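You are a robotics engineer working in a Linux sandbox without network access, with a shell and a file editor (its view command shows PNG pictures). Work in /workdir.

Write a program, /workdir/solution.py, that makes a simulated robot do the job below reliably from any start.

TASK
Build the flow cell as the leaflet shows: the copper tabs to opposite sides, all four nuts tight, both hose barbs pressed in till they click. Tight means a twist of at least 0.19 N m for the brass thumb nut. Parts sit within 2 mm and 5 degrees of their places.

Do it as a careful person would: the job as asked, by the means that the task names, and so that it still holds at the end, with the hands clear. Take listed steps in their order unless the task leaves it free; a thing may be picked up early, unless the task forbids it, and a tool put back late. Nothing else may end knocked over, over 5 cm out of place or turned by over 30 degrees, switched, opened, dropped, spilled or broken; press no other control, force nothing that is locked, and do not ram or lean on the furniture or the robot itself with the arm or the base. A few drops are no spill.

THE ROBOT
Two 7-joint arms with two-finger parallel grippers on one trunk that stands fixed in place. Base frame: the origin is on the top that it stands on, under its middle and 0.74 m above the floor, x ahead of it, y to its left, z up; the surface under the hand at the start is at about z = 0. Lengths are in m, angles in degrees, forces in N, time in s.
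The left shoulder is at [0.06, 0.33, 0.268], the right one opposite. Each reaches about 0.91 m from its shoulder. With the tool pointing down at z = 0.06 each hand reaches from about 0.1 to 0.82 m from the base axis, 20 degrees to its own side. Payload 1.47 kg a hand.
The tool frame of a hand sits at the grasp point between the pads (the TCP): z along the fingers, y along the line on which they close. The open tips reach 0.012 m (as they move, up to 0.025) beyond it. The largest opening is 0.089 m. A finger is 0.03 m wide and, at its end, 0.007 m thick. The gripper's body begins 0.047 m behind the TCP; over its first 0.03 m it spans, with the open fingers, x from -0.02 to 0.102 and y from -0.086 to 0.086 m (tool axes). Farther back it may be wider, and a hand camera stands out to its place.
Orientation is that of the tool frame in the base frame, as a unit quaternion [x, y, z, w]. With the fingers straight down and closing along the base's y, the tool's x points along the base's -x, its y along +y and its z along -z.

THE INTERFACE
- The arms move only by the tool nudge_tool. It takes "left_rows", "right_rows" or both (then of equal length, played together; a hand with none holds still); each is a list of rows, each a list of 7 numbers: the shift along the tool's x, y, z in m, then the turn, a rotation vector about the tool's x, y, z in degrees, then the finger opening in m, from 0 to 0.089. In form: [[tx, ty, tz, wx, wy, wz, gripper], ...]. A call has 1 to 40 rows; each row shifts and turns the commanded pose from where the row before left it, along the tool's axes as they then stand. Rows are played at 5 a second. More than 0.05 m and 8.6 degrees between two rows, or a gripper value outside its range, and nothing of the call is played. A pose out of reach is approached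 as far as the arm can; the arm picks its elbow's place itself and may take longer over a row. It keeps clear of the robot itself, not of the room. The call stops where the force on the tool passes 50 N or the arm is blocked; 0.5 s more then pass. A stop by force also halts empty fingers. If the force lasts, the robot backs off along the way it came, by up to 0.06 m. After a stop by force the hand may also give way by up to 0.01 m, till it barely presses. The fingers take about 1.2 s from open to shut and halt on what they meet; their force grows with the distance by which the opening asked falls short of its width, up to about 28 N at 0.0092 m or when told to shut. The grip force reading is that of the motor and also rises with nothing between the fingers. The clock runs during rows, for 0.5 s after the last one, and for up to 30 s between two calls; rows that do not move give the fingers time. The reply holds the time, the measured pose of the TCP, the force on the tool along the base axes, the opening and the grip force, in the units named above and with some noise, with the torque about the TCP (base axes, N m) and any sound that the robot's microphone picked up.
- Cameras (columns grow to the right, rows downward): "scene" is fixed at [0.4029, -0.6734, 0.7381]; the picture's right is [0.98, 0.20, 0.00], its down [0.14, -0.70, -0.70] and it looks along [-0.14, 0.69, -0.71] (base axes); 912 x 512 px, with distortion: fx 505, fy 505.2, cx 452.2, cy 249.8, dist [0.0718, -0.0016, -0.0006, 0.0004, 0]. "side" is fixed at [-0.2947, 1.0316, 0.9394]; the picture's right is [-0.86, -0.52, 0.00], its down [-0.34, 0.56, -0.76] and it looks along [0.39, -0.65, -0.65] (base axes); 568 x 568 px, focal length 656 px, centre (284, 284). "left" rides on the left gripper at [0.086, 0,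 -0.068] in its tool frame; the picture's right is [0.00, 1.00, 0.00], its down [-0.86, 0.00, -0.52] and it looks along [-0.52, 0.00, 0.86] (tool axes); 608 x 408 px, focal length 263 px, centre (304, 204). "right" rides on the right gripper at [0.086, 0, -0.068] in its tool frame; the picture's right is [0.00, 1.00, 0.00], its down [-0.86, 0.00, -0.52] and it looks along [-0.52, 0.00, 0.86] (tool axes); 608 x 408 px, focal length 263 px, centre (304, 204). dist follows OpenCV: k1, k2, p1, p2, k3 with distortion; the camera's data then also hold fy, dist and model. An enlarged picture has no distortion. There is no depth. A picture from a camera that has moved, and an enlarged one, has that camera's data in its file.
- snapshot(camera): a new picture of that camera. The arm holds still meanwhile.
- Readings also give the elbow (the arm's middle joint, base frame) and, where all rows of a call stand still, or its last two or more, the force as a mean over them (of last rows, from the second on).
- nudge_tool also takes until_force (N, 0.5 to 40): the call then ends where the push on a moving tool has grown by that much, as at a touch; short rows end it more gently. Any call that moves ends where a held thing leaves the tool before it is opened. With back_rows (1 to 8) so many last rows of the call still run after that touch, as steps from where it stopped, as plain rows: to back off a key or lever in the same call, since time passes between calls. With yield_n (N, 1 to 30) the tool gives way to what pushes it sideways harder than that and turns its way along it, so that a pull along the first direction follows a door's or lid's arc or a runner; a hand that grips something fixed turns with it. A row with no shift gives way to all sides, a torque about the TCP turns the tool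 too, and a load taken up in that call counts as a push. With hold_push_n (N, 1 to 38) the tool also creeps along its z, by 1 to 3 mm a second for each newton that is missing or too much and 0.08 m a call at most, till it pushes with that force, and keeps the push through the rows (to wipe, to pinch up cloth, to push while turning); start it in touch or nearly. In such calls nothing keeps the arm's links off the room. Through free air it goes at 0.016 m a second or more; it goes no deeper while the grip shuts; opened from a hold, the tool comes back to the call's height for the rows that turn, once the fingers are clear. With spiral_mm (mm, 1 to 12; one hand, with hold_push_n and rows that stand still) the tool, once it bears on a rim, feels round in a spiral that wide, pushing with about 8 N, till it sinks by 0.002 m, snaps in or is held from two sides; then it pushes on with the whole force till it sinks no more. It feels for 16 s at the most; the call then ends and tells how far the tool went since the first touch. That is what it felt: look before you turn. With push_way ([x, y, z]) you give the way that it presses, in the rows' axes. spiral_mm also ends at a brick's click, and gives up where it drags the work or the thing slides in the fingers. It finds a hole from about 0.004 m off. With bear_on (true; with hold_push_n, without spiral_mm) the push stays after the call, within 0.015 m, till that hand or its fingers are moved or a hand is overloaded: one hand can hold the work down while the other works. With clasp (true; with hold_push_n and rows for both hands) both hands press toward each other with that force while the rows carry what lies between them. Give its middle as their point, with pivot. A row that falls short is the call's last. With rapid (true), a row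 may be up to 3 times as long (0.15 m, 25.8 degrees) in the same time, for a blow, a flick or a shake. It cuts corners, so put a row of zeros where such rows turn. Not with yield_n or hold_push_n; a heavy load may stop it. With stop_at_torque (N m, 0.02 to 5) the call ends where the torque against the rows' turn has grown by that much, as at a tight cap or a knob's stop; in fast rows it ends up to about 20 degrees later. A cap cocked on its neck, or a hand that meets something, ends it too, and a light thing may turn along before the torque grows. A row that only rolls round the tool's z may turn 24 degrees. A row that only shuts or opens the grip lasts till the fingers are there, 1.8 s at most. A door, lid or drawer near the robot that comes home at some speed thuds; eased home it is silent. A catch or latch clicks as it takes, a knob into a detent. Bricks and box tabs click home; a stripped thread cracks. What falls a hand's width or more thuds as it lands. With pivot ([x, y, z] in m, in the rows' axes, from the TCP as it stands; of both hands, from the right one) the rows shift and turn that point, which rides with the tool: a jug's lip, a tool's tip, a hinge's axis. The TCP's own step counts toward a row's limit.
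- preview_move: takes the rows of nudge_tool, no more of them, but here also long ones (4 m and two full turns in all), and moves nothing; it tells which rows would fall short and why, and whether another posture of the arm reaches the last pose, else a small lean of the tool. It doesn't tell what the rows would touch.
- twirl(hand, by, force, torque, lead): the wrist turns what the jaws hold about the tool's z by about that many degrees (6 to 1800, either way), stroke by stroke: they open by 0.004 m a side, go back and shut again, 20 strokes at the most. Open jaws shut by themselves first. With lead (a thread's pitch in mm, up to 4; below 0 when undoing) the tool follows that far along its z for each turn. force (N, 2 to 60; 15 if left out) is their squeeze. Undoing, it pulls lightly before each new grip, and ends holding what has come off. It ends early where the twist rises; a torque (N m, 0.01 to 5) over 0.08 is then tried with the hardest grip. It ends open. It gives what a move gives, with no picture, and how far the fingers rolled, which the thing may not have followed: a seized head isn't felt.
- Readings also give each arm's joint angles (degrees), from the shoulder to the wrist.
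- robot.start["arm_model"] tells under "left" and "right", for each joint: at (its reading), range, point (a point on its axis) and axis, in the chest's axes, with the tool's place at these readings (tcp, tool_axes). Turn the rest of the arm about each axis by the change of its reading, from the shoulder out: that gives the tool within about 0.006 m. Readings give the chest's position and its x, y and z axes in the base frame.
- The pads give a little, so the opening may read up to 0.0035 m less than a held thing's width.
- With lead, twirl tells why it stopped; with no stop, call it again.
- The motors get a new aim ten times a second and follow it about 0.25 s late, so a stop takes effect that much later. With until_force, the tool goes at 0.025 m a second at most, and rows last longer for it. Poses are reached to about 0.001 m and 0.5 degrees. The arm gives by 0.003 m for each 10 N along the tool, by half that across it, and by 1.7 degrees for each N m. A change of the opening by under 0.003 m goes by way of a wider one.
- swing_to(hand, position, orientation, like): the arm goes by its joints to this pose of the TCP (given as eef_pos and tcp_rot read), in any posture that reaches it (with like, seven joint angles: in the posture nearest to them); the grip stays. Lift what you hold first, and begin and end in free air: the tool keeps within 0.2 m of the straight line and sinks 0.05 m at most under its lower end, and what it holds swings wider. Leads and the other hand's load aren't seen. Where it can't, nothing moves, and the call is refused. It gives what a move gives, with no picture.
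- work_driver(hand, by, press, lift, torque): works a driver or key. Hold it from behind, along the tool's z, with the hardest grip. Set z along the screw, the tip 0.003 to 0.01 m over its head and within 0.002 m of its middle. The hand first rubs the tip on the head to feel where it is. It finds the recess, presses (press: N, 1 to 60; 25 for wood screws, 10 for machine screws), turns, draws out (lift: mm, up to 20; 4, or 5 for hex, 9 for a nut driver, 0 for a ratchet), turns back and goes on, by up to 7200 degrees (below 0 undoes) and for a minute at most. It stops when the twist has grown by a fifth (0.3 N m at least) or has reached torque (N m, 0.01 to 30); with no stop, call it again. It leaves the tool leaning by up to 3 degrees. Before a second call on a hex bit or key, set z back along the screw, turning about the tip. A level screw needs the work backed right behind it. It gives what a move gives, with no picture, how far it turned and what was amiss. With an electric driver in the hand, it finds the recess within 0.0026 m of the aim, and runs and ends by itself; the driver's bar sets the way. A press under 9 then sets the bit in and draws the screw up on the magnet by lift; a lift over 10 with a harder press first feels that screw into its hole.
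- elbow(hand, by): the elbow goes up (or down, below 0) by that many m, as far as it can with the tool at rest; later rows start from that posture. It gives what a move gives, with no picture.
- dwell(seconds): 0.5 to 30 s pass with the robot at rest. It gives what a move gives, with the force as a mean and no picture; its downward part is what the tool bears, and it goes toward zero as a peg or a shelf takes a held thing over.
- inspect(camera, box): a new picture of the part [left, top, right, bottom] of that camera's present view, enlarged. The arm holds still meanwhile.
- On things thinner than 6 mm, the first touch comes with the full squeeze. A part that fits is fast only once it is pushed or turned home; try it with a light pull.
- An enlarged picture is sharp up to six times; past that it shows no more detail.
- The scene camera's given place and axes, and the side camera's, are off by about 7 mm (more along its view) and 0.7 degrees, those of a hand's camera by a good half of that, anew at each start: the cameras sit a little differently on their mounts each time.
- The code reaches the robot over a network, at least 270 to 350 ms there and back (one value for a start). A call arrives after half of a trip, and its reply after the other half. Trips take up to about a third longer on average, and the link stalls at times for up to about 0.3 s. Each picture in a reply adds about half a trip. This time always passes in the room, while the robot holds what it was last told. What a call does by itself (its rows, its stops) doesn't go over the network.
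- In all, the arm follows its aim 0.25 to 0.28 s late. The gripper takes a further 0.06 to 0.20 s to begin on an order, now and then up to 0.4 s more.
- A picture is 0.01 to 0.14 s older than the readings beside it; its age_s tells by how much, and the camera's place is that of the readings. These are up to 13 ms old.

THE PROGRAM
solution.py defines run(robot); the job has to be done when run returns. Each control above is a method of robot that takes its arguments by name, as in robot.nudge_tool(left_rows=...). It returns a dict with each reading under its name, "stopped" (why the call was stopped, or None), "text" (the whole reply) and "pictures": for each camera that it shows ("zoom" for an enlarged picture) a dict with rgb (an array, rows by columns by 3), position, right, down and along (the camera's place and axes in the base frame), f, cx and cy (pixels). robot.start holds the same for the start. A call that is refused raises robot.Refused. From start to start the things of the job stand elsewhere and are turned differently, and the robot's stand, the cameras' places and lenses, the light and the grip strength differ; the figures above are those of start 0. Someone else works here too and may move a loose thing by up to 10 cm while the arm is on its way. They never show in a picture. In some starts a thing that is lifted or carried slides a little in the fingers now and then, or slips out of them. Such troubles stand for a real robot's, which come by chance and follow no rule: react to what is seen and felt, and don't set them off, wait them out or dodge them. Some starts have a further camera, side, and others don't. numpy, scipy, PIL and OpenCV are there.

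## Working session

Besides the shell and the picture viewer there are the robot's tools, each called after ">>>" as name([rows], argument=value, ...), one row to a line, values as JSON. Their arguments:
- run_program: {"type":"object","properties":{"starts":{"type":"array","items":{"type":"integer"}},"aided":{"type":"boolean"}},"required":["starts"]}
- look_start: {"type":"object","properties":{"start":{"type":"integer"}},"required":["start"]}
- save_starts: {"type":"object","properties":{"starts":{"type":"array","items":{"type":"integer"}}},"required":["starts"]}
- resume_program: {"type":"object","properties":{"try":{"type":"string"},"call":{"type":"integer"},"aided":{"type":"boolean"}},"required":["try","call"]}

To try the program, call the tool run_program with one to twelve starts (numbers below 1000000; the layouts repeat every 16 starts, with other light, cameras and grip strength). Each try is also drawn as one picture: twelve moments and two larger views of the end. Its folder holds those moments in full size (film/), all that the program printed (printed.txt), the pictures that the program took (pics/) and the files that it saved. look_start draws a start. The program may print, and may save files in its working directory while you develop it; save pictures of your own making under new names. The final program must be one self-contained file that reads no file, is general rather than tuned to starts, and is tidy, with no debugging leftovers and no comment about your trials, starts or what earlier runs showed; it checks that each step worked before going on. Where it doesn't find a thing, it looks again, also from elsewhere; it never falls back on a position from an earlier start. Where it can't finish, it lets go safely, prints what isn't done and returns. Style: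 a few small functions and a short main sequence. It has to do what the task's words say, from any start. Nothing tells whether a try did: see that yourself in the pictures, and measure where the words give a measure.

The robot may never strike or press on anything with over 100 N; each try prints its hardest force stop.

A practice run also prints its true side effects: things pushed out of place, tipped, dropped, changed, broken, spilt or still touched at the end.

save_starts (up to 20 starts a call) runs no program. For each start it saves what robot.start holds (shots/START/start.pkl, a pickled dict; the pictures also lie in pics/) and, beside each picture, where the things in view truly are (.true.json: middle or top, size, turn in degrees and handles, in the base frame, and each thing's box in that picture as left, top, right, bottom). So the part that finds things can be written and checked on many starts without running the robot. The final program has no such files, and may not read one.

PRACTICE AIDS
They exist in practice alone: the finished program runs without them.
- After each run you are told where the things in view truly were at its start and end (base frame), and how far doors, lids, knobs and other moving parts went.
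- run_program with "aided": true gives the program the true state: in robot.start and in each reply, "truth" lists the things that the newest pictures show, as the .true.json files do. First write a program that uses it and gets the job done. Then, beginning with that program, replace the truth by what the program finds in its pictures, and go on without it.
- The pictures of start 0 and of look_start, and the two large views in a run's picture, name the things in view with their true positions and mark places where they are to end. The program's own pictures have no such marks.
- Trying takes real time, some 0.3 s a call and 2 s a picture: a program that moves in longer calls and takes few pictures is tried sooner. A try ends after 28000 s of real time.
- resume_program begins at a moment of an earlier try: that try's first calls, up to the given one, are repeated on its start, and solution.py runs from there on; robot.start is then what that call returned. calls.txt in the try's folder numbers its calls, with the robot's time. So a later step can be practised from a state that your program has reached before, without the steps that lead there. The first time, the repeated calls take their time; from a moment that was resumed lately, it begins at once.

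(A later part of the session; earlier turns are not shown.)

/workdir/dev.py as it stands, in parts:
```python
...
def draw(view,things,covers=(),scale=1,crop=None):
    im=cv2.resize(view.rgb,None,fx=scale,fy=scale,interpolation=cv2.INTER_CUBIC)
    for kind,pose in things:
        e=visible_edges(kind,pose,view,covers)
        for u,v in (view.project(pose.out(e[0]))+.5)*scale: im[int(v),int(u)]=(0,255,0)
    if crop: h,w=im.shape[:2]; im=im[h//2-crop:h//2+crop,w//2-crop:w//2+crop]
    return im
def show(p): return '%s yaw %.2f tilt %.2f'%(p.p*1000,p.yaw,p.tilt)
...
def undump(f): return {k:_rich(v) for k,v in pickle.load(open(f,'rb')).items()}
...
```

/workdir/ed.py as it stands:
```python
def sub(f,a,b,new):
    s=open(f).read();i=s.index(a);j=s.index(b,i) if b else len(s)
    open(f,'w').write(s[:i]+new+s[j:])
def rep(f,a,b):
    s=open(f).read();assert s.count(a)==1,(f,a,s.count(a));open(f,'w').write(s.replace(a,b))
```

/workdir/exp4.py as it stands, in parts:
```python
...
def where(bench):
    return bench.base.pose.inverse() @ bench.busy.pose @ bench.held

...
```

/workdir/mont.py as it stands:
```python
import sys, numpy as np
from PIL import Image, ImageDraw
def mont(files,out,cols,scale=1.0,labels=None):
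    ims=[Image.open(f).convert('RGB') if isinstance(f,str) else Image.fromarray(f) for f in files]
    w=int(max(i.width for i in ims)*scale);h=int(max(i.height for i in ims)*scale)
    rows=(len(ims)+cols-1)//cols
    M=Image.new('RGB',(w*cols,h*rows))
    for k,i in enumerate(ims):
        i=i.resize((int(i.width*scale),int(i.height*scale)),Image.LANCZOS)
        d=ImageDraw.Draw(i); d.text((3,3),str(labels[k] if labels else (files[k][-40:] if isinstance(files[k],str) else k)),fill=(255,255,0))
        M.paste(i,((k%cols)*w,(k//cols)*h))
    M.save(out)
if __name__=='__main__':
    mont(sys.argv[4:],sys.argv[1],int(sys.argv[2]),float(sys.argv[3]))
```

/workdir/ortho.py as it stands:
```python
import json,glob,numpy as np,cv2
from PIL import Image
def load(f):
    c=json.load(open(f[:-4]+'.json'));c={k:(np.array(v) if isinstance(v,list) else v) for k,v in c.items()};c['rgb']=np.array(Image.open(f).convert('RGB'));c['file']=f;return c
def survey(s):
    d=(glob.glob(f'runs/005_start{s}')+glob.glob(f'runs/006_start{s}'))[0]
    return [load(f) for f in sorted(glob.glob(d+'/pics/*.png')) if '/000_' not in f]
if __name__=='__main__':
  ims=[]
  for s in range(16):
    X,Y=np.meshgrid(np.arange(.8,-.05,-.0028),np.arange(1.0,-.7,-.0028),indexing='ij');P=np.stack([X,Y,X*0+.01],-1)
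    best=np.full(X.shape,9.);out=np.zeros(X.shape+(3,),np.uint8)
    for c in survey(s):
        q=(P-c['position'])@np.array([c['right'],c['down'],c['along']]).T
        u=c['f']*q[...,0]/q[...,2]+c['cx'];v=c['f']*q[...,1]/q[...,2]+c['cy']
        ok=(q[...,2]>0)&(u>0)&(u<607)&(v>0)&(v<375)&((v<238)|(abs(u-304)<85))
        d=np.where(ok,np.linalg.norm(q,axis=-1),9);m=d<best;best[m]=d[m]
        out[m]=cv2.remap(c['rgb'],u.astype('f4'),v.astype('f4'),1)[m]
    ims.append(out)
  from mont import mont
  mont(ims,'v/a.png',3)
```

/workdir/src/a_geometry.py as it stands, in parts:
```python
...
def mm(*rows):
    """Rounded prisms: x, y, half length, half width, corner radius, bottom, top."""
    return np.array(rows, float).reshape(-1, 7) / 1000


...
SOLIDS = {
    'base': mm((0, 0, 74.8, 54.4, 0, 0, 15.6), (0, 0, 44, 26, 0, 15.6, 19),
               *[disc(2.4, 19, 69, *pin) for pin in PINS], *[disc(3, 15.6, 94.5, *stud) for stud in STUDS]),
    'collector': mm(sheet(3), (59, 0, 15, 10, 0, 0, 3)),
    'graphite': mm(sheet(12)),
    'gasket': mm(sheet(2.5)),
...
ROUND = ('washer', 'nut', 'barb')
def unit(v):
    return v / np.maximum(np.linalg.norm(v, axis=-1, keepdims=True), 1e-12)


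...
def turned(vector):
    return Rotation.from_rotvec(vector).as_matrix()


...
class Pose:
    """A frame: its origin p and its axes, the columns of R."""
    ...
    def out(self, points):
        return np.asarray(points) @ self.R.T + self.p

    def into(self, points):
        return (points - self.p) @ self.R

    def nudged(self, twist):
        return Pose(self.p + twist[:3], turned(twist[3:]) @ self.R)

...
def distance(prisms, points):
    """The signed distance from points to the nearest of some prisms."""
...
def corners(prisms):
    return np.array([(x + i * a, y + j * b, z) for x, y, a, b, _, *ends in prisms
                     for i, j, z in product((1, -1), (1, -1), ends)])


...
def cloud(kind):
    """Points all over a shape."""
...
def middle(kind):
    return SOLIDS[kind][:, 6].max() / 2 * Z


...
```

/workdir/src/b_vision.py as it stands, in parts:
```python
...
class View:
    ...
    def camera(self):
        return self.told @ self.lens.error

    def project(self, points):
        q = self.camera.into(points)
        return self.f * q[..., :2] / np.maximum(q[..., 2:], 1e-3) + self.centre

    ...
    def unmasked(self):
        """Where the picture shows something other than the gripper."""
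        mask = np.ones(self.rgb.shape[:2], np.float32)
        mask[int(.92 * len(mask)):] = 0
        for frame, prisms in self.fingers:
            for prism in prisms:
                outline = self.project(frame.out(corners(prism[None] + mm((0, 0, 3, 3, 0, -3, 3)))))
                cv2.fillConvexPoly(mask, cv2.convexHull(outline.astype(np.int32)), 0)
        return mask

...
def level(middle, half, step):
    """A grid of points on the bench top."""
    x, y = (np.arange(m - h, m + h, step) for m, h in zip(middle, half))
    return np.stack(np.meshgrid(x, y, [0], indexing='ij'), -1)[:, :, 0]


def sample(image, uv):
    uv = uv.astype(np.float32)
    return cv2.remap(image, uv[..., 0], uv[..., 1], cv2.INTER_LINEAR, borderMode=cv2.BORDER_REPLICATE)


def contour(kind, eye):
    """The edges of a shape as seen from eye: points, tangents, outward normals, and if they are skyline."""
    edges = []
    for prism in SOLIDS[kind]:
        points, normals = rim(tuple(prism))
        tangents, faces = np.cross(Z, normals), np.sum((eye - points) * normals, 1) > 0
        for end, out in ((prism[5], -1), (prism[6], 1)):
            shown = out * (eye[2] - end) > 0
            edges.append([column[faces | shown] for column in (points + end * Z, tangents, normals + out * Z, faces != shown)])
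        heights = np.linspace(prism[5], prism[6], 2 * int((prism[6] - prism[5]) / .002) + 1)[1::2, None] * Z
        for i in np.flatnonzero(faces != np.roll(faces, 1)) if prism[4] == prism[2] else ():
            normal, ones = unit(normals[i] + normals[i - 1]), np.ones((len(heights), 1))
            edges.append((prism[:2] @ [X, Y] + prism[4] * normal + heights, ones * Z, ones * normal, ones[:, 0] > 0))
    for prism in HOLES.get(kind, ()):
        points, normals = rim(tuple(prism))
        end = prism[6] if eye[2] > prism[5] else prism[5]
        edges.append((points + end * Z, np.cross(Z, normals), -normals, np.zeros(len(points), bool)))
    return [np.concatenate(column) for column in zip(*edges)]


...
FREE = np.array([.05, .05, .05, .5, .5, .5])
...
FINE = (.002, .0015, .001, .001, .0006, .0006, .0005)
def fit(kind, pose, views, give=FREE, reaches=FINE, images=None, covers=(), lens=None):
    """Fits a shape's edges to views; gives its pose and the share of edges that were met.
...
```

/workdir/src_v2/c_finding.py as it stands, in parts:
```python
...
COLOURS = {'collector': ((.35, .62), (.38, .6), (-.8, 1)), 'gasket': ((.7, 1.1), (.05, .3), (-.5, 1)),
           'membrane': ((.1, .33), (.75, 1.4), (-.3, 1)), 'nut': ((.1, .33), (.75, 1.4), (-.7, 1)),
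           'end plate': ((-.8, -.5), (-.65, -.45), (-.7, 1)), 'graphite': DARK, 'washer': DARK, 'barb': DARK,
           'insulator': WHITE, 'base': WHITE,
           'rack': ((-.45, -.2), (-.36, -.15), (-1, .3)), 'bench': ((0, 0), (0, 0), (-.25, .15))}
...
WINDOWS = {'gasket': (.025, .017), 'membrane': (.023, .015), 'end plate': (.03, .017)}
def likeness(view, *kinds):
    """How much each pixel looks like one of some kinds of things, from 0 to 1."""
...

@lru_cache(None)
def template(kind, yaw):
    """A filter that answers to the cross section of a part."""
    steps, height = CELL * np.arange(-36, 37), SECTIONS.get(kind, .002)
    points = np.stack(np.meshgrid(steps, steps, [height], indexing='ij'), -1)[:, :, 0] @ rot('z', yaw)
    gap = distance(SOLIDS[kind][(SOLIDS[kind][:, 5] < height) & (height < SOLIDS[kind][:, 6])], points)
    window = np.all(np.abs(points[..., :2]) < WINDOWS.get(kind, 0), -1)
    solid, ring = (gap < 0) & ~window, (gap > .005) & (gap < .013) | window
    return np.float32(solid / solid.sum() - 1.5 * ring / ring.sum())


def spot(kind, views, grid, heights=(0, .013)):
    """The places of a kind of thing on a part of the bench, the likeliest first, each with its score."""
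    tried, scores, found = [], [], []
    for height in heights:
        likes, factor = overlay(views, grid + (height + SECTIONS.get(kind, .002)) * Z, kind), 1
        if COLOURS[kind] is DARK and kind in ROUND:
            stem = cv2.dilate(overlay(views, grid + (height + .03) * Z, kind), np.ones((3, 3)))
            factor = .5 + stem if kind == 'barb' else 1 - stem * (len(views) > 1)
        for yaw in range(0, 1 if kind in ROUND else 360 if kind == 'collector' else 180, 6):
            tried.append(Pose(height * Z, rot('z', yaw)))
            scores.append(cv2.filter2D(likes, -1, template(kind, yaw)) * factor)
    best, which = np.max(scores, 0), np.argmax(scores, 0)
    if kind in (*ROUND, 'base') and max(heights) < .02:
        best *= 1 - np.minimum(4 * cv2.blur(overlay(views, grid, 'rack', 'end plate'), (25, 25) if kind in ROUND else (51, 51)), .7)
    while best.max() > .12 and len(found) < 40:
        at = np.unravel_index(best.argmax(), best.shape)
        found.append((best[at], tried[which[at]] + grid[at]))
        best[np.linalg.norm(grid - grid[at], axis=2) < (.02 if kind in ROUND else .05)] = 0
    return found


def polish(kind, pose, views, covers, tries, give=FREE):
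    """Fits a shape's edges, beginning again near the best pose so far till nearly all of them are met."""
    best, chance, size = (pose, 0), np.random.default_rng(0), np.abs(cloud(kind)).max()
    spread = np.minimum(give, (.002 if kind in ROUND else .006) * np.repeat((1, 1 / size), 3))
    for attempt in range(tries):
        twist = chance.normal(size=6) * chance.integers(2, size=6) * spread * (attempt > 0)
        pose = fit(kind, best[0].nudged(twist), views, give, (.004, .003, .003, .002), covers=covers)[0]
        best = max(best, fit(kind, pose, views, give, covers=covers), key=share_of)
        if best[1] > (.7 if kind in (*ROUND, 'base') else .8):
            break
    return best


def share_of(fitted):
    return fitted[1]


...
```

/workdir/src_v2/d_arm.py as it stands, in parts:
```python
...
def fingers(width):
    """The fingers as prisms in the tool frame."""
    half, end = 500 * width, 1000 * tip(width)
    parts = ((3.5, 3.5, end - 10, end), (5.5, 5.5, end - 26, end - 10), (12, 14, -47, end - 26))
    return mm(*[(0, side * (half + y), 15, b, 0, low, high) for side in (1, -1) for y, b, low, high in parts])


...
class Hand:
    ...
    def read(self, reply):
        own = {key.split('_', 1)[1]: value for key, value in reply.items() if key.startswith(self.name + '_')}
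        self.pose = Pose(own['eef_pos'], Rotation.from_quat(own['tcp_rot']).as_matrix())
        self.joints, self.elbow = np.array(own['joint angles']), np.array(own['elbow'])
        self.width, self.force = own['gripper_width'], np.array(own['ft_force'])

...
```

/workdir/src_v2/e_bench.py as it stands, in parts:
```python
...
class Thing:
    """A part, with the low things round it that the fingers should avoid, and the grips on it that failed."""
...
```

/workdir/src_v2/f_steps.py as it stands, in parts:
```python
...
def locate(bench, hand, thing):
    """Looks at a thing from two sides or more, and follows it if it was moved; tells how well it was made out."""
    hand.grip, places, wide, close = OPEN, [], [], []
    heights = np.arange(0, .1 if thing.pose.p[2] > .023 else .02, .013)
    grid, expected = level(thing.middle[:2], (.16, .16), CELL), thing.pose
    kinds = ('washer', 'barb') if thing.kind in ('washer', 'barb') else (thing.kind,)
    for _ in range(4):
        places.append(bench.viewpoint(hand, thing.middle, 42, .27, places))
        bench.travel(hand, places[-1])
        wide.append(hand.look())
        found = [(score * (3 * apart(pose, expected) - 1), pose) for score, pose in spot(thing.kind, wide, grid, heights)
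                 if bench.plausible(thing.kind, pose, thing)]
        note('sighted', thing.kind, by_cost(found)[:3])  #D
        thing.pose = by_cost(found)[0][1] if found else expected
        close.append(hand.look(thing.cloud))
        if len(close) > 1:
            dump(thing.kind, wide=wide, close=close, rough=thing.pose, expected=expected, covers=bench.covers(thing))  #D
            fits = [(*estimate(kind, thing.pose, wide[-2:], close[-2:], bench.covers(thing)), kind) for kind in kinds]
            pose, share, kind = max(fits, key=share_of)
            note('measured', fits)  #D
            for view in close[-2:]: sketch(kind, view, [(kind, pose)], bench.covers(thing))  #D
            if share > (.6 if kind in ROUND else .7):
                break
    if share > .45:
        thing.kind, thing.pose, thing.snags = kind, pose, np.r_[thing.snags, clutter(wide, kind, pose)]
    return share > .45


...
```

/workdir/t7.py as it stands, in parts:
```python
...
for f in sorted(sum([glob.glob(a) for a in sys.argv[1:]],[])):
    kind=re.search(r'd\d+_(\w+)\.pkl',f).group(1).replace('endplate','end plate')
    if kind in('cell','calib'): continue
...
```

```bash
cd /workdir && cat > t9b.py <<'E'
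from dev import *
import re,sys
np.set_printoptions(precision=1,suppress=True,linewidth=200)
for s in (0,2,9,15):
    D=f'runs/023_start{s}';L=open(D+'/log.txt').read().splitlines()
    print([l[:200] for l in L if 'calibrated' in l])
    ds=sorted(glob.glob(D+'/d*_cell.pkl'));ns=[int(re.search(r'd(\d+)',f).group(1)) for f in ds]
    res={}
    for l in L:
        n=int(l.split()[0])
        if '====' in l: st=n;kind=l.split()[3]
        if ' plan ' in l: hn=l.split()[3]
        if ' seated ' in l:
            own=[f for f,k in zip(ds,ns) if st<k<n]
            if not own: continue
            d=undump(own[0]);v=d['view'];h=v.fingers[0][0];kind=d['kind']
            p,sh=fit(kind,d['pose'],[v],FREE/10,(.003,.002)+FINE)
            res.setdefault((hn[0],kind),[]).append(np.r_[(p.p-d['pose'].p)@h.R*1e3])
    for k,v in res.items(): print(s,k,*v)
E
python3 t9b.py
```

```text
['61 98s calibrated right 5 (309.8 79.9 -0.0 y90.0 t0.0) 0.810 [ 2.8 -2.9 -4.8] [ 4.2 -1.6  1.3]', '78 133s calibrated left 5 (309.3 79.8 -0.0 y90.1 t0.0) 0.817 [2.9 0.2 2.2] [-2.1 -2.9  0.3]']
0 ('l', 'collector') [ 0.3 -0.7 -1. ] [ 0.7  0.5 -0.4]
0 ('l', 'graphite') [ 0.2 -0.5 -0.7] [-0.4  0.5 -0.7]
0 ('r', 'gasket') [-0.   0.3 -0.8]
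0 ('l', 'membrane') [-0.1 -0.6  0.1]
0 ('l', 'gasket') [ 0.2 -0.8 -0.6]
0 ('l', 'insulator') [ 0.9  0.5 -0.7]
0 ('r', 'end plate') [ 1.   1.  -0.1]
0 ('r', 'washer') [-1.4 -0.2  0. ] [-1.3 -0.3  0.2]
0 ('l', 'washer') [ 1.  -0.3  1. ] [-0.8 -0.   0.8]
0 ('r', 'nut') [-0.6 -0.2 -0.1] [-0.9  0.   0. ] [-1.4  0.3  1.4]
0 ('l', 'nut') [-0.8  0.6  2.3]
0 ('r', 'barb') [-0.6  0.  -1.2] [ 0.4 -0.3 -1.4]
['62 101s calibrated right 5 (309.8 280.1 -0.0 y90.2 t0.0) 0.831 [ 1.9 -0.9 -9.5] [-1.8 -1.2 -0.1]', '79 135s calibrated left 5 (310.3 280.4 -0.0 y89.9 t0.0) 0.821 [ 2.3 -0.4 -0. ] [1.1 0.6 1.7]']
2 ('l', 'collector') [ 0.3  1.  -0.9] [-0.8 -0.2  0.3]
2 ('l', 'graphite') [-1.1 -0.3 -0.2] [-0.6 -0.5 -0.7]
2 ('l', 'gasket') [-0.4  0.7 -0.5] [ 0.2  0.7 -0. ]
2 ('l', 'membrane') [ 0.1  0.6 -0.7]
2 ('l', 'insulator') [ 1.2  0.6 -0.4]
2 ('l', 'end plate') [ 0.4 -0.3 -1. ]
2 ('r', 'washer') [-1.1 -0.1  0.4] [-1.4 -0.8  1.5] [-0.9  0.1 -0.6] [-1.4 -0.2  0.7]
2 ('r', 'nut') [-0.5  0.2  1.9] [-1.5  0.3  0.2] [-0.2 -0.2  0.2] [-0.8 -0.7  0.5]
2 ('l', 'nut') [-0.9 -0.2  0.9]
2 ('r', 'barb') [-1.  -0.2 -1.2] [ 0.2 -0.6 -1. ]
['63 108s calibrated right 5 (259.5 330.7 -0.0 y90.1 t0.0) 0.821 [-1.3  1.7 -0.1] [-1.5  2.4 -1.1]', '80 139s calibrated left 5 (259.0 329.9 -0.0 y90.5 t0.0) 0.785 [-1.1  3.7 -8.9] [-2.9  1.7 -1.5]']
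9 ('l', 'collector') [-0.6 -0.9  0. ] [-1.8 -1.   0.4]
9 ('l', 'graphite') [ 0.4 -0.9 -0.3] [1.3 0.1 0. ]
9 ('l', 'gasket') [-0.4 -0.8 -0.8] [-0.5  0.5 -0.6]
9 ('l', 'membrane') [-1.4 -0.8 -0.3]
9 ('l', 'insulator') [ 1.1 -1.2 -1.2]
9 ('l', 'end plate') [ 1.3  0.4 -1. ]
9 ('l', 'washer') [-0.8 -0.6  1.3] [-0.5 -0.1  0.3]
9 ('r', 'washer') [-1.  -0.2  0.3] [-0.9 -0.8  1.4] [-1.6 -0.4  0.4]
9 ('l', 'nut') [-2.  -0.6  1.6]
9 ('r', 'nut') [-1.6 -0.2  1.3] [-1.8 -0.8  0.8] [-1.7 -0.1  0.5]
9 ('l', 'barb') [-0.8  0.   0.2]
9 ('r', 'barb') [ 0.4 -0.5 -0.6]
['62 109s calibrated left 4 (192.7 1048.2 0.0 y0.5 t0.0) 0.061 [ 2.3 -2.  -1.5] [ 1.3  0.2 -1.4]', '124 214s calibrated left 5 (309.8 479.4 -0.0 y90.0 t0.0) 0.778 [-1.3  2.8 -5.5] [0.3 1.2 3.5]']
15 ('l', 'collector') [ 0.2  0.  -0.2] [ 1.3  0.2 -0.6]
15 ('l', 'graphite') [ 0.8  0.1 -0.8] [-1.2 -0.1 -1.7]
15 ('l', 'gasket') [-0.6 -0.3 -0.6] [ 0.9 -0.1 -0.8]
15 ('l', 'membrane') [ 0.6 -0.  -0. ]
15 ('l', 'insulator') [-0.2 -0.1 -1.1]
15 ('l', 'end plate') [ 0.7  0.3 -1.4]
15 ('l', 'washer') [-2.6  0.6  1.5] [-2.8  1.   1.5] [-2.3  0.9  1. ] [-2.6  1.3  1.7]
15 ('l', 'nut') [-1.1 -0.7  0.2] [-2.1  0.3 -0.5] [-2.2  0.4  2.2] [-3.3  1.   1.9]
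```

```bash
cd /workdir && cat > t8.py <<'E'
from dev import *
import re
ims=[]
for s,kind,idx in ((0,'washer',0),(15,'washer',0),(0,'nut',0),(9,'nut',0)):
    ds=[d for d in map(undump,sorted(glob.glob(f'runs/023_start{s}/d*_cell.pkl'))) if d['kind']==kind]
    d=ds[idx];v=d['view']
    p,sh=fit(kind,d['pose'],[v],FREE/10,(.003,.002)+FINE)
    c=v.project(p.out(middle(kind))).astype(int);r=45
    for q in (d['pose'],p):
        im=draw(v,[(kind,q)],scale=4)
        im=cv2.dilate(((im[...,1]==255)&(im[...,0]==0)).astype(np.uint8),np.ones((2,2)))[...,None]*np.uint8([0,255,0])|im
        ims.append(np.pad(im,((400,400),(400,400),(0,0)))[400+(c[1]-r)*4:400+(c[1]+r)*4,400+(c[0]-r)*4:400+(c[0]+r)*4])
    print(v.f,v.rgb.shape,sh)
im=np.vstack([np.hstack(ims[:4]),np.hstack(ims[4:])])
cv2.imwrite('v/a.png',(255*(im[...,::-1]/255)**.7).astype(np.uint8))
E
python3 t8.py
```

```text
418.5 (408, 608, 3) 0.9629629629629629
336.3 (408, 608, 3) 0.9074074074074074
432.1 (408, 608, 3) 0.9818181818181818
424.2 (408, 608, 3) 0.9259259259259259
```

View /workdir/v/a.png

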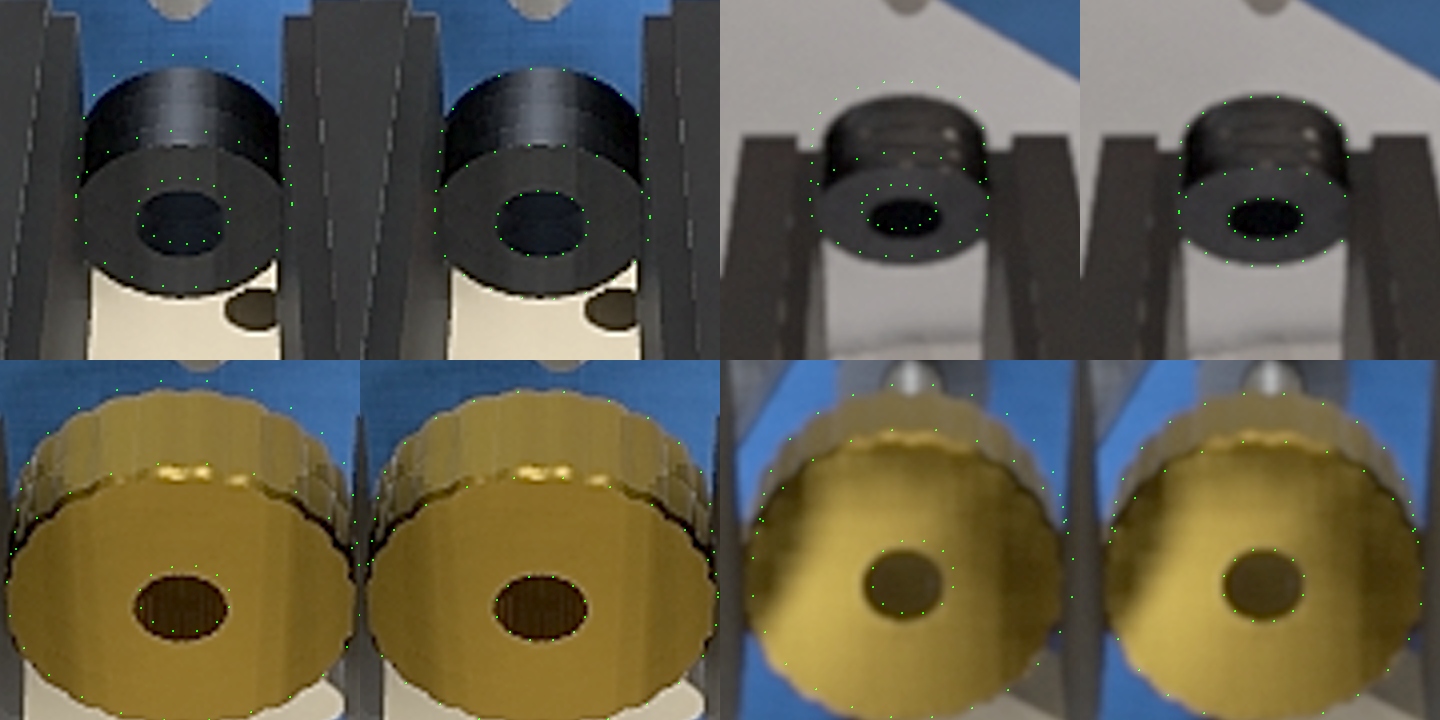

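```bash
cd /workdir && for d in runs/022_* runs/023_*; do echo == $d; grep -E " cell " $d/log.txt | awk '$NF>3' | cut -c1-110 | head -12; grep -i -E "slid|slip|left the|leaves" $d/log.txt $d/printed.txt 2>/dev/null | cut -c1-260 | head -5; done
```

```text
== runs/022_start0
== runs/022_start11
== runs/022_start3
== runs/022_start5
runs/022_start5/log.txt:105 210s     l nudge 17  (337.1 206.0 167.7 y-119.6 t0.4) F [-2.2 -0.7 -1.4] w0.0/15 J [87 -53 -56 151 -44 72 -58] {'stopped': 'stopped in row 10 (left hand): the held thing left the tool', 'heard': 'thud', 'stopped in row 10 (left hand
runs/022_start5/log.txt:105 210s TROUBLE uncovering the parts the left hand was stopped in row 10 (left hand): the held thing left the tool; the commanded pose is now the measured one
runs/022_start5/log.txt:241 487s     l nudge 28  (328.0 374.5 173.3 y-17.2 t15.0) F [-0.3 -0.1  0.8] w0.0/15 J [116 43 -126 147 24 75 -49] {'stopped': 'stopped in row 19 (left hand): the held thing left the tool', 'heard': 'thud', 'stopped in row 19 (left hand
runs/022_start5/log.txt:241 487s TROUBLE putting in the graphite the left hand was stopped in row 19 (left hand): the held thing left the tool; the commanded pose is now the measured one
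runs/022_start5/log.txt:367 696s     r nudge 17  (257.5 307.3 170.1 y7.2 t0.0) F [ 1.2 -0.5  0.7] w8.4/1 J [-99 -45 166 63 10 74 61] {'stopped': 'stopped in row 6 (right hand): the held thing left the tool', 'heard': 'thud', 'stopped in row 6 (right hand)': 't
== runs/023_start0
485 844s cell washer (54.4 -35.4 110.6 y-20.2 t0.5) 0.944 moved 3.423
682 1173s cell nut (-50.8 -33.6 108.9 y-140.2 t0.6) 0.736 moved 3.207
775 1326s cell nut (-52.5 35.6 98.8 y-39.8 t1.2) 0.746 moved 3.243
823 1557s cell nut (-55.5 -28.6 90.4 y-4.1 t7.3) 0.390 moved 5.873
831 1582s cell nut (-57.5 -36.4 89.7 y2.6 t5.1) 0.712 moved 6.111
871 1897s cell nut (52.4 -27.9 85.2 y-3.6 t6.1) 0.354 moved 5.261
977 2519s cell nut (-51.8 -30.9 74.7 y2.2 t6.3) 0.391 moved 8.188
995 2547s cell nut (-53.7 -31.4 80.2 y1.7 t3.9) 0.291 moved 3.177
1002 2562s cell nut (-47.1 -24.2 84.2 y-0.9 t3.0) 0.347 moved 10.565
1019 2595s cell nut (-48.9 -31.3 79.4 y-4.1 t12.2) 0.362 moved 5.070
== runs/023_start15
517 916s cell washer (50.9 35.7 112.3 y-139.7 t1.0) 0.979 moved 3.400
562 988s cell washer (-54.3 -30.2 111.2 y-120.6 t0.3) 0.778 moved 3.663
624 1089s cell washer (-54.9 -32.1 109.9 y19.6 t0.7) 0.933 moved 3.758
730 1248s cell washer (-56.9 37.4 110.8 y159.9 t1.1) 0.911 moved 3.900
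817 1400s cell nut (-58.8 -34.8 98.8 y-142.9 t1.2) 0.724 moved 3.217
828 1417s cell nut (-50.9 -39.4 89.7 y-140.1 t1.1) 0.339 moved 3.200
885 1510s cell nut (-55.0 -31.9 111.0 y-19.9 t1.3) 0.780 moved 3.370
896 1525s cell nut (-45.8 -33.7 90.5 y-22.6 t7.6) 0.847 moved 6.965
928 1577s cell nut (-56.7 -27.1 110.6 y81.1 t3.5) 0.736 moved 6.840
974 1657s cell nut (-55.7 -27.6 109.0 y160.0 t2.7) 0.717 moved 6.566
== runs/023_start2
494 890s cell washer (56.0 38.6 112.1 y80.2 t0.6) 0.981 moved 3.104
927 1597s cell nut (50.0 32.5 111.6 y-59.9 t0.6) 0.797 moved 3.047
1143 1922s cell nut (48.3 -32.3 97.6 y-3.7 t5.8) 0.825 moved 3.960
1161 1950s cell nut (49.9 -33.5 93.8 y-0.4 t3.5) 0.379 moved 5.549
1261 2190s cell nut (45.8 31.0 86.1 y-3.7 t5.7) 0.729 moved 6.938
1297 2566s cell nut (55.2 -37.3 84.7 y0.1 t0.4) 0.814 moved 4.943
1306 2610s cell nut (-53.0 28.8 91.3 y-7.5 t5.2) 0.254 moved 5.178
== runs/023_start4
runs/023_start4/log.txt:110 216s     r nudge 13  (378.5 129.8 67.3 y120.0 t0.1) F [-0.4  0.6 -0.3] w0.2/21 J [-85 -38 134 105 34 52 -87] {'stopped': 'stopped in row 13 (right hand): the held thing left the tool', 'stopped in row 13 (right hand)': 'the held thi
runs/023_start4/log.txt:110 216s TROUBLE uncovering the parts the right hand was stopped in row 13 (right hand): the held thing left the tool; the commanded pose is now the measured one
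runs/023_start4/log.txt:144 273s     l nudge 16  (265.9 99.6 139.1 y84.1 t0.5) F [ 0.7  0.6 -0.1] w11.8/2 J [48 -25 0 156 0 48 133] {'stopped': 'stopped in row 15 (left hand): the held thing left the tool', 'stopped in row 15 (left hand)': 'the held thing left
runs/023_start4/log.txt:144 273s TROUBLE putting in the collector the left hand was stopped in row 15 (left hand): the held thing left the tool; the commanded pose is now the measured one
runs/023_start4/log.txt:492 896s     r nudge 23  (365.1 -213.2 78.8 y-6.8 t0.2) F [-0.5 -1.6  0.9] w0.1/15 J [6 -12 16 157 6 34 24] {'stopped': 'stopped in row 10 (right hand): the held thing left the tool', 'stopped in row 10 (right hand)': 'the held thing le
== runs/023_start9
680 1237s cell washer (-50.0 38.6 112.3 y39.4 t1.2) 0.889 moved 3.834
686 1247s cell washer (-49.8 37.1 97.6 y37.6 t1.1) 0.574 moved 3.151
696 1265s cell washer (-55.9 25.7 71.1 y42.7 t8.6) 0.711 moved 9.144
827 1514s cell nut (46.8 40.8 110.9 y100.1 t1.3) 0.717 moved 3.077
922 1680s cell nut (52.4 -31.7 110.3 y-79.6 t0.6) 0.818 moved 3.595
995 1909s cell nut (49.6 34.2 84.4 y-3.6 t4.9) 0.729 moved 3.218
1021 2174s cell nut (54.1 -36.1 87.6 y-0.2 t0.5) 0.707 moved 3.543
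```

```bash
cd /workdir && ls runs/023_start4 | head -80 | tr '\n' ' '; echo; python3 -c "
import json;d=json.load(open(sorted(__import__('glob').glob('/workdir/shots/0/pics/*.true.json'))[0]));print(json.dumps(d)[:2500])"; cat mock.py | head -70
```

```text
calls.txt d0062_calib.pkl d0079_calib.pkl d0089_graphite.pkl d0098_graphite.pkl d0123_graphite.pkl d0133_collector.pkl d0161_collector.pkl d0169_collector.pkl d0174_collector.pkl d0178_collector.pkl d0191_collector.pkl d0195_collector.pkl d0199_collector.pkl d0213_collector.pkl d0229_cell.pkl d0231_cell.pkl d0255_collector.pkl d0267_cell.pkl d0269_cell.pkl d0292_collector.pkl d0304_cell.pkl d0306_cell.pkl d0328_collector.pkl d0340_cell.pkl d0342_cell.pkl d0363_collector.pkl d0375_cell.pkl d0377_cell.pkl d0400_collector.pkl d0413_cell.pkl d0415_cell.pkl d0438_collector.pkl d0450_cell.pkl d0452_cell.pkl d0456_cell.pkl d0480_collector.pkl film film.png k001_89_graphite.jpg k002_89_graphite.jpg k003_98_graphite.jpg k004_98_graphite.jpg k005_101_hovergraphite.jpg k006_123_graphite.jpg k007_123_graphite.jpg k008_133_collector.jpg k009_133_collector.jpg k010_136_hovercollector.jpg k011_161_collector.jpg k012_161_collector.jpg k013_169_collector.jpg k014_169_collector.jpg k015_174_collector.jpg k016_174_collector.jpg k017_178_collector.jpg k018_178_collector.jpg k019_181_hovercollector.jpg k020_191_collector.jpg k021_191_collector.jpg k022_195_collector.jpg k023_195_collector.jpg k024_199_collector.jpg k025_199_collector.jpg k026_213_collector.jpg k027_213_collector.jpg k028_219_hovercollector.jpg k029_229_cellcollector.jpg k030_231_cellcollector.jpg k031_255_collector.jpg k032_255_collector.jpg k033_258_hovercollector.jpg k034_267_cellcollector.jpg k035_269_cellcollector.jpg k036_292_collector.jpg k037_292_collector.jpg k038_295_hovercollector.jpg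 k039_304_cellcollector.jpg k040_306_cellcollector.jpg k041_328_collector.jpg 
{"time_s": 0.0, "things": [{"name": "current collector", "centre": [0.458, 0.421, 0.016], "size": [0.118, 0.052, 0.003], "yaw": -2.0, "tilt": 0, "foot_top_z": [0.014, 0.017], "box": [257, 62, 299, 153]}, {"name": "graphite plate", "centre": [0.34, 0.547, 0.006], "size": [0.088, 0.052, 0.012], "yaw": 158.0, "tilt": 0, "foot_top_z": [0.0, 0.012], "box": [346, 0, 410, 53]}, {"name": "gasket", "centre": [0.438, 0.251, 0.015], "size": [0.088, 0.052, 0.002], "yaw": -2.0, "tilt": 0, "foot_top_z": [0.014, 0.017], "box": [121, 57, 178, 129]}, {"name": "membrane frame", "centre": [0.179, 0.512, 0.016], "size": [0.088, 0.052, 0.004], "yaw": 13.0, "tilt": 0, "foot_top_z": [0.014, 0.018]}, {"name": "gasket", "centre": [0.237, 0.264, 0.015], "size": [0.088, 0.052, 0.002], "yaw": 13.0, "tilt": 0, "foot_top_z": [0.014, 0.017]}, {"name": "graphite plate", "centre": [0.595, 0.442, 0.006], "size": [0.088, 0.052, 0.012], "yaw": -164.0, "tilt": 0, "foot_top_z": [0.0, 0.012], "box": [273, 166, 318, 220]}, {"name": "current collector", "centre": [0.456, 0.336, 0.016], "size": [0.118, 0.052, 0.003], "yaw": -2.0, "tilt": 0, "foot_top_z": [0.014, 0.017], "box": [189, 60, 238, 151]}, {"name": "insulator plate", "centre": [0.198, 0.429, 0.017], "size": [0.088, 0.052, 0.005], "yaw": 13.0, "tilt": 0, "foot_top_z": [0.014, 0.019]}, {"name": "end plate", "centre": [0.155, -0.167, 0.013], "size": [0.13, 0.09, 0.026], "yaw": 130.0, "tilt": 0, "foot_top_z": [0.0, 0.026]}, {"name": "spring washer", "centre": [0.467, 0.172, 0.004], "size": [0.016, 0.016, 0.008], "yaw": -32.0, "tilt": 0, "foot_top_z": [0.0, 0.008], "box": [98, 110, 114, 123]}, {"name": "spring washer", "centre": [0.488, 0.011, 0.004], "size": [0.016, 0.016, 0.008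], "yaw": -104.0, "tilt": 0, "foot_top_z": [0.0, 0.008], "box": [0, 125, 12, 137]}, {"name": "spring washer", "centre": [0.493, -0.073, 0.004], "size": [0.016, 0.016, 0.008], "yaw": -111.0, "tilt": 0, "foot_top_z": [0.0, 0.008]}, {"name": "spring washer", "centre": [0.25, -0.038, 0.004], "size": [0.016, 0.016, 0.008], "yaw": -32.0, "tilt": 0, "foot_top_z": [0.0, 0.008]}, {"name": "brass thumb nut", "centre": [0.413, 0.136, 0.007], "size": [0.026, 0.026, 0.013], "yaw": 14.0, "tilt": 0, "foot_top_z": [0.0, 0.013], "box": [47, 64, 73, 86]}, {"name": "brass thumb nut", "centre": [0.354, 0.204, 0.007], "size": [0.026, 0.026, 0.013], "yaw": -172.0, "tilt": 0, "foot_top_z": [0.0, 0.013], "box": [79, 6, 107, 33]}, {"name": "brass thumb nut", "centre": [0.423, 0.084, 0.007], "s
# kinematic stand-in for smoke tests: no physics; pictures are a flat map of the bench
import pickle,numpy as np,sys,cv2,os
from scipy.spatial.transform import Rotation as Rot
class Mock:
    class Refused(Exception): pass
    def __init__(s,n):
        s.start=pickle.load(open(f'/workdir/shots/{n}/start.pkl','rb'));s.r={k:v for k,v in s.start.items() if k not in('pictures','arm_model')};s.r['stopped']=None
        f=f'/tmp/flat{n}.npy'
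        if not os.path.exists(f):
            import dev as D
            vs=D.tinted(n);G=D.level((.35,0),(.5,1.2),.001)+.012*D.Z;a=b=0
            for v in vs: w=v.trust(G)[...,None]**4;a=a+w*D.sample(v.rgb,v.project(G));b=b+w
            np.save(f,(a/(b+1e-9)).astype('u1'))
        s.flat=np.load(f);s.m={}
        for h in('left','right'):
            p,R=s.pose(h);c=s.start['pictures'][h];s.m[h]=(R.T@(c['position']-p),R.T@np.c_[c['right'],c['down'],c['along']])
    def pose(s,h): return np.array(s.r[h+'_eef_pos']),Rot.from_quat(s.r[h+'_tcp_rot']).as_matrix()
    def nudge_tool(s,left_rows=None,right_rows=None,**kw):
        for h,rows in(('left',left_rows),('right',right_rows)):
            if not rows: continue
            assert len(rows)<=40
            p=np.array(s.r[h+'_eef_pos']);R=Rot.from_quat(s.r[h+'_tcp_rot'])
            for r in rows:
                assert np.linalg.norm(r[:3])<=.05 and np.linalg.norm(r[3:6])<=8.6 and 0<=r[6]<=.089,r
                p=p+R.apply(r[:3]);R=R*Rot.from_rotvec(r[3:6],degrees=True)
            s.r[h+'_eef_pos']=list(p);s.r[h+'_tcp_rot']=list(R.as_quat())
            if r[6]: s.r[h+'_gripper_width']=s.w=r[6]
            else: s.r[h+'_gripper_width']=s.w-.01
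        return dict(s.r)
    def preview_move(s,**kw): return dict(text='every row is in reach')
    def swing_to(s,hand,position,orientation,like):
        s.r[hand+'_eef_pos']=position;s.r[hand+'_tcp_rot']=orientation;s.r[hand+'_joint angles']=like;return dict(s.r)
    def pic(s,h,box=(0,0,608,408)):
        p,R=s.pose(h);p,R=p+R@s.m[h][0],R@s.m[h][1];k=608/(box[2]-box[0]);f,cx,cy=263.4*k,(304-box[0])*k,(204-box[1])*k
        u,v=np.meshgrid(np.arange(608)+.5,np.arange(408)+.5);d=np.dstack([(u-cx)/f,(v-cy)/f,u*0+1])@R.T;q=p+d*((.012-p[2])/np.minimum(d[...,2:],-1e-3))
        rgb=cv2.remap(s.flat,np.float32((q[...,1]+1.2)*1e3),np.float32((q[...,0]+.15)*1e3),1)
        return dict(rgb=rgb,position=p,right=R[:,0],down=R[:,1],along=R[:,2],f=f,cx=cx,cy=cy)
    def snapshot(s,camera): return dict(pictures={camera:s.pic(camera)})
    def inspect(s,camera,box): return dict(pictures={'zoom':s.pic(camera,box)})
    def twirl(s,**kw): return dict(s.r,text='',stopped='the twist',**{'fingers rolled':2400 if kw['torque']<.1 else 20})
    def dwell(s,**kw): return dict(s.r)
```

```bash
cd /workdir && python3 - <<'E'
from ed import *
sub('src/c_finding.py','def polish(','def share_of','''@lru_cache(None)
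def skin(kind):
    """Points spread over the coloured surface of a shape, from its middle, and their normals."""
    solids = SOLIDS[kind]
    points = np.random.default_rng(0).uniform(corners(solids).min(0), corners(solids).max(0), (9000, 3))
    points = points[(np.abs(distance(solids, points) + .0005) < .0005) & np.any(np.abs(points[:, :2]) > WINDOWS.get(kind, 0), 1)][:150]
    return points - middle(kind), unit(np.stack([distance(solids, points + 1e-4 * axis) - distance(solids, points) for axis in (X, Y, Z)], 1))


def evidence(view, kind, known):
    """How much each pixel speaks for a stray part; big patches and known things of its colour don't."""
    like, same = likeness(view, kind), np.zeros(view.rgb.shape[:2], np.uint8)
    for thing in sorted(known, key=lambda thing: thing.pose.p[2]):
        for prism in SOLIDS[thing.kind][:2]:
            paint(same, view.project(thing.pose.out(corners(prism[None]))), COLOURS[thing.kind][:2] == COLOURS[kind][:2])
    speaks = 1.5 * like - .5 - cv2.blur(like, (int(4000 * SOLIDS[kind][0, 2]) + 20,) * 2)
    speaks = np.where(cv2.dilate(same, np.ones((5, 5))), np.minimum(speaks, 0), speaks) * view.unmasked
    return np.pad(cv2.GaussianBlur(speaks, (0, 0), 1)[1:-1, 1:-1], 1)


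def hunt(kind, views, known, near):
    """The likeliest poses of a part that may lie, lean or stand anyhow, found by its colour."""
    maps, (points, normals), chance = [evidence(view, kind, known) for view in views], skin(kind), np.random.default_rng(0)

    def score(p, R):
        world = p[:, None] + points @ R.transpose(0, 2, 1)
        areas = [np.maximum((unit(view.camera.p - p)[:, None] @ R)[:, 0] @ normals.T, 0) for view in views]
        total = sum(np.mean(area * sample(image, view.project(world)), 1) for area, image, view in zip(areas, maps, views))
        return total + 50 * np.minimum(world[..., 2].min(1), 0) - .3 * np.linalg.norm((p - near)[:, :2], axis=1)

    grid = np.concatenate([level(near[:2], (.17, .17), .005) + z * Z for z in np.arange(.002, .11, .005)])
    seeds = grid.reshape(-1, 3)[np.argsort(-sum(sample(image, view.project(grid)) for image, view in zip(maps, views)).ravel())[:600]]
    p, R = np.repeat(seeds, 8, 0), Rotation.random(8 * len(seeds), 0).as_matrix()
    best, size = np.argsort(-score(p, R))[:60], SOLIDS[kind][0, 2]
    for spread in np.geomspace(.6, .02, 28):
        twists = chance.normal(size=(16 * len(best), 6)) * chance.uniform(size=(16 * len(best), 6)) * spread
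        twists[::16] = 0
        p, R = np.repeat(p[best], 16, 0) + size * twists[:, :3], turned(twists[:, 3:]) @ np.repeat(R[best], 16, 0)
        scores = score(p, R)
        best = scores.reshape(-1, 16).argmax(1) + np.arange(0, len(p), 16)
    found = []
    for i in sorted(best, key=lambda i: -scores[i]):
        pose = Pose(p[i] - R[i] @ middle(kind), R[i])
        if all(distance(SOLIDS[kind], other.into(pose.out(cloud(kind)))).max() > size / 5 for _, other in found):
            found.append((scores[i], pose))
    return found


def polish(kind, pose, views, covers, tries, give=FREE):
    """Fits a shape's edges, beginning again near the best pose so far till nearly all of them are met."""
    best, chance, size = (pose, 0), np.random.default_rng(0), np.abs(cloud(kind)).max()
    spread = np.minimum(give, (.002 if kind in ROUND else .006) * np.repeat((1, 1 / size), 3))
    for attempt in range(tries):
        twist = chance.normal(size=6) * chance.integers(2, size=6) * spread * (attempt > 0)
        pose = fit(kind, best[0].nudged(twist), views, give, (.004, .003, .003, .002), covers=covers)[0]
        best = max(best, fit(kind, pose, views, give, covers=covers), key=share_of)
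        if best[1] > (.7 if kind in (*ROUND, 'base') else .8):
            break
    return best


''')
rep('src/b_vision.py',"""                outline = self.project(frame.out(corners(prism[None] + mm((0, 0, 3, 3, 0, -3, 3)))))
                cv2.fillConvexPoly(mask, cv2.convexHull(outline.astype(np.int32)), 0)
""","""                paint(mask, self.project(frame.out(corners(prism[None] + mm((0, 0, 3, 3, 0, -3, 3))))), 0)
""")
rep('src/b_vision.py',"def contour(","""def paint(image, uv, value):
    cv2.fillConvexPoly(image, cv2.convexHull(uv.astype(np.int32)), float(value))


def contour(""")
E
cat > t10.py <<'E'
from dev import *
import sys,time,re
def kind_of(pr): return next(k for k,v in SOLIDS.items() if v.shape==pr.shape and np.allclose(v,pr) or k=='nut' and np.isclose(pr[0,2],.0128))
ims=[]
for f in sorted(sum([glob.glob(a) for a in sys.argv[1:]],[])):
    kind=re.search(r'd\d+_(\w+)\.pkl',f).group(1).replace('endplate','end plate')
    d=undump(f);t=time.time()
    known=[Thing(kind_of(pr),p) for p,pr in d['covers']]
    H=hunt(kind,d['wide'],known,d['expected'].p)
    print(f[5:],len(d['wide']),'%.1fs'%(time.time()-t),len(H))
    for s,p in H[:4]: print('    %.3f'%s,show(Pose(p.out(middle(kind)),p.R)))
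    for v in (d['wide']*2)[:4]:
        c=v.project(H[0][1].out(middle(kind))).astype(int);r=90
        im=draw(v,[(kind,H[0][1])],scale=2)
        ims.append(np.pad(im,((600,600),(600,600),(0,0)))[600+(c[1]-r)*2:600+(c[1]+r)*2,600+(c[0]-r)*2:600+(c[0]+r)*2])
im=np.vstack([np.hstack(ims[i:i+4]) for i in range(0,len(ims),4)])
cv2.imwrite('v/a.png',im[...,::-1])
E
python3 t10.py runs/023_start4/d0169_c* runs/023_start4/d0178_c* runs/023_start4/d0199_c*; ls runs/023_start15/d*_nut.pkl | tr '\n' ' '
```

```text
023_start4/d0169_collector.pkl 2 0.6s 34
    0.295 [272.67 118.21  45.42] yaw 101.40 tilt 47.74
    0.292 [264.24 126.31  21.49] yaw 107.13 tilt 45.93
    0.281 [273.4  123.24  33.67] yaw 109.42 tilt 41.31
    0.280 [258.6  119.17  27.23] yaw 92.40 tilt 52.46
023_start4/d0178_collector.pkl 4 0.8s 13
    0.749 [270.19 117.97  41.43] yaw 103.12 tilt 41.05
    0.722 [269.2  120.06  30.47] yaw 105.52 tilt 43.69
    0.711 [270.08 119.14  41.76] yaw 101.43 tilt 25.05
    0.687 [277.21 120.88  35.94] yaw 109.64 tilt 51.62
023_start4/d0199_collector.pkl 4 0.8s 41
    0.501 [277.45 120.68  38.02] yaw 109.61 tilt 55.59
    0.471 [274.5  119.21  34.02] yaw 116.81 tilt 51.44
    0.465 [275.28 125.11  39.16] yaw 113.90 tilt 45.00
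    0.455 [273.5  110.64  30.59] yaw 127.71 tilt 50.61
runs/023_start15/d0769_nut.pkl runs/023_start15/d0802_nut.pkl runs/023_start15/d0836_nut.pkl runs/023_start15/d0844_nut.pkl runs/023_start15/d0855_nut.pkl runs/023_start15/d0869_nut.pkl runs/023_start15/d0873_nut.pkl runs/023_start15/d0904_nut.pkl runs/023_start15/d0916_nut.pkl runs/023_start15/d0962_nut.pkl runs/023_start15/d1008_nut.pkl runs/023_start15/d1012_nut.pkl runs/023_start15/d1025_nut.pkl runs/023_start15/d1029_nut.pkl runs/023_start15/d1033_nut.pkl runs/023_start15/d1049_nut.pkl runs/023_start15/d1053_nut.pkl runs/023_start15/d1058_nut.pkl runs/023_start15/d1066_nut.pkl runs/023_start15/d1070_nut.pkl runs/023_start15/d1074_nut.pkl runs/023_start15/d1082_nut.pkl runs/023_start15/d1090_nut.pkl runs/023_start15/d1094_nut.pkl runs/023_start15/d1105_nut.pkl runs/023_start15/d1120_nut.pkl runs/023_start15/d1131_nut.pkl runs/023_start15/d1135_nut.pkl runs/023_start15/d1146_nut.pkl runs/023_start15/d1157_nut.pkl runs/023_start15/d1165_nut.pkl runs/023_start15/d1169_nut.pkl 
```

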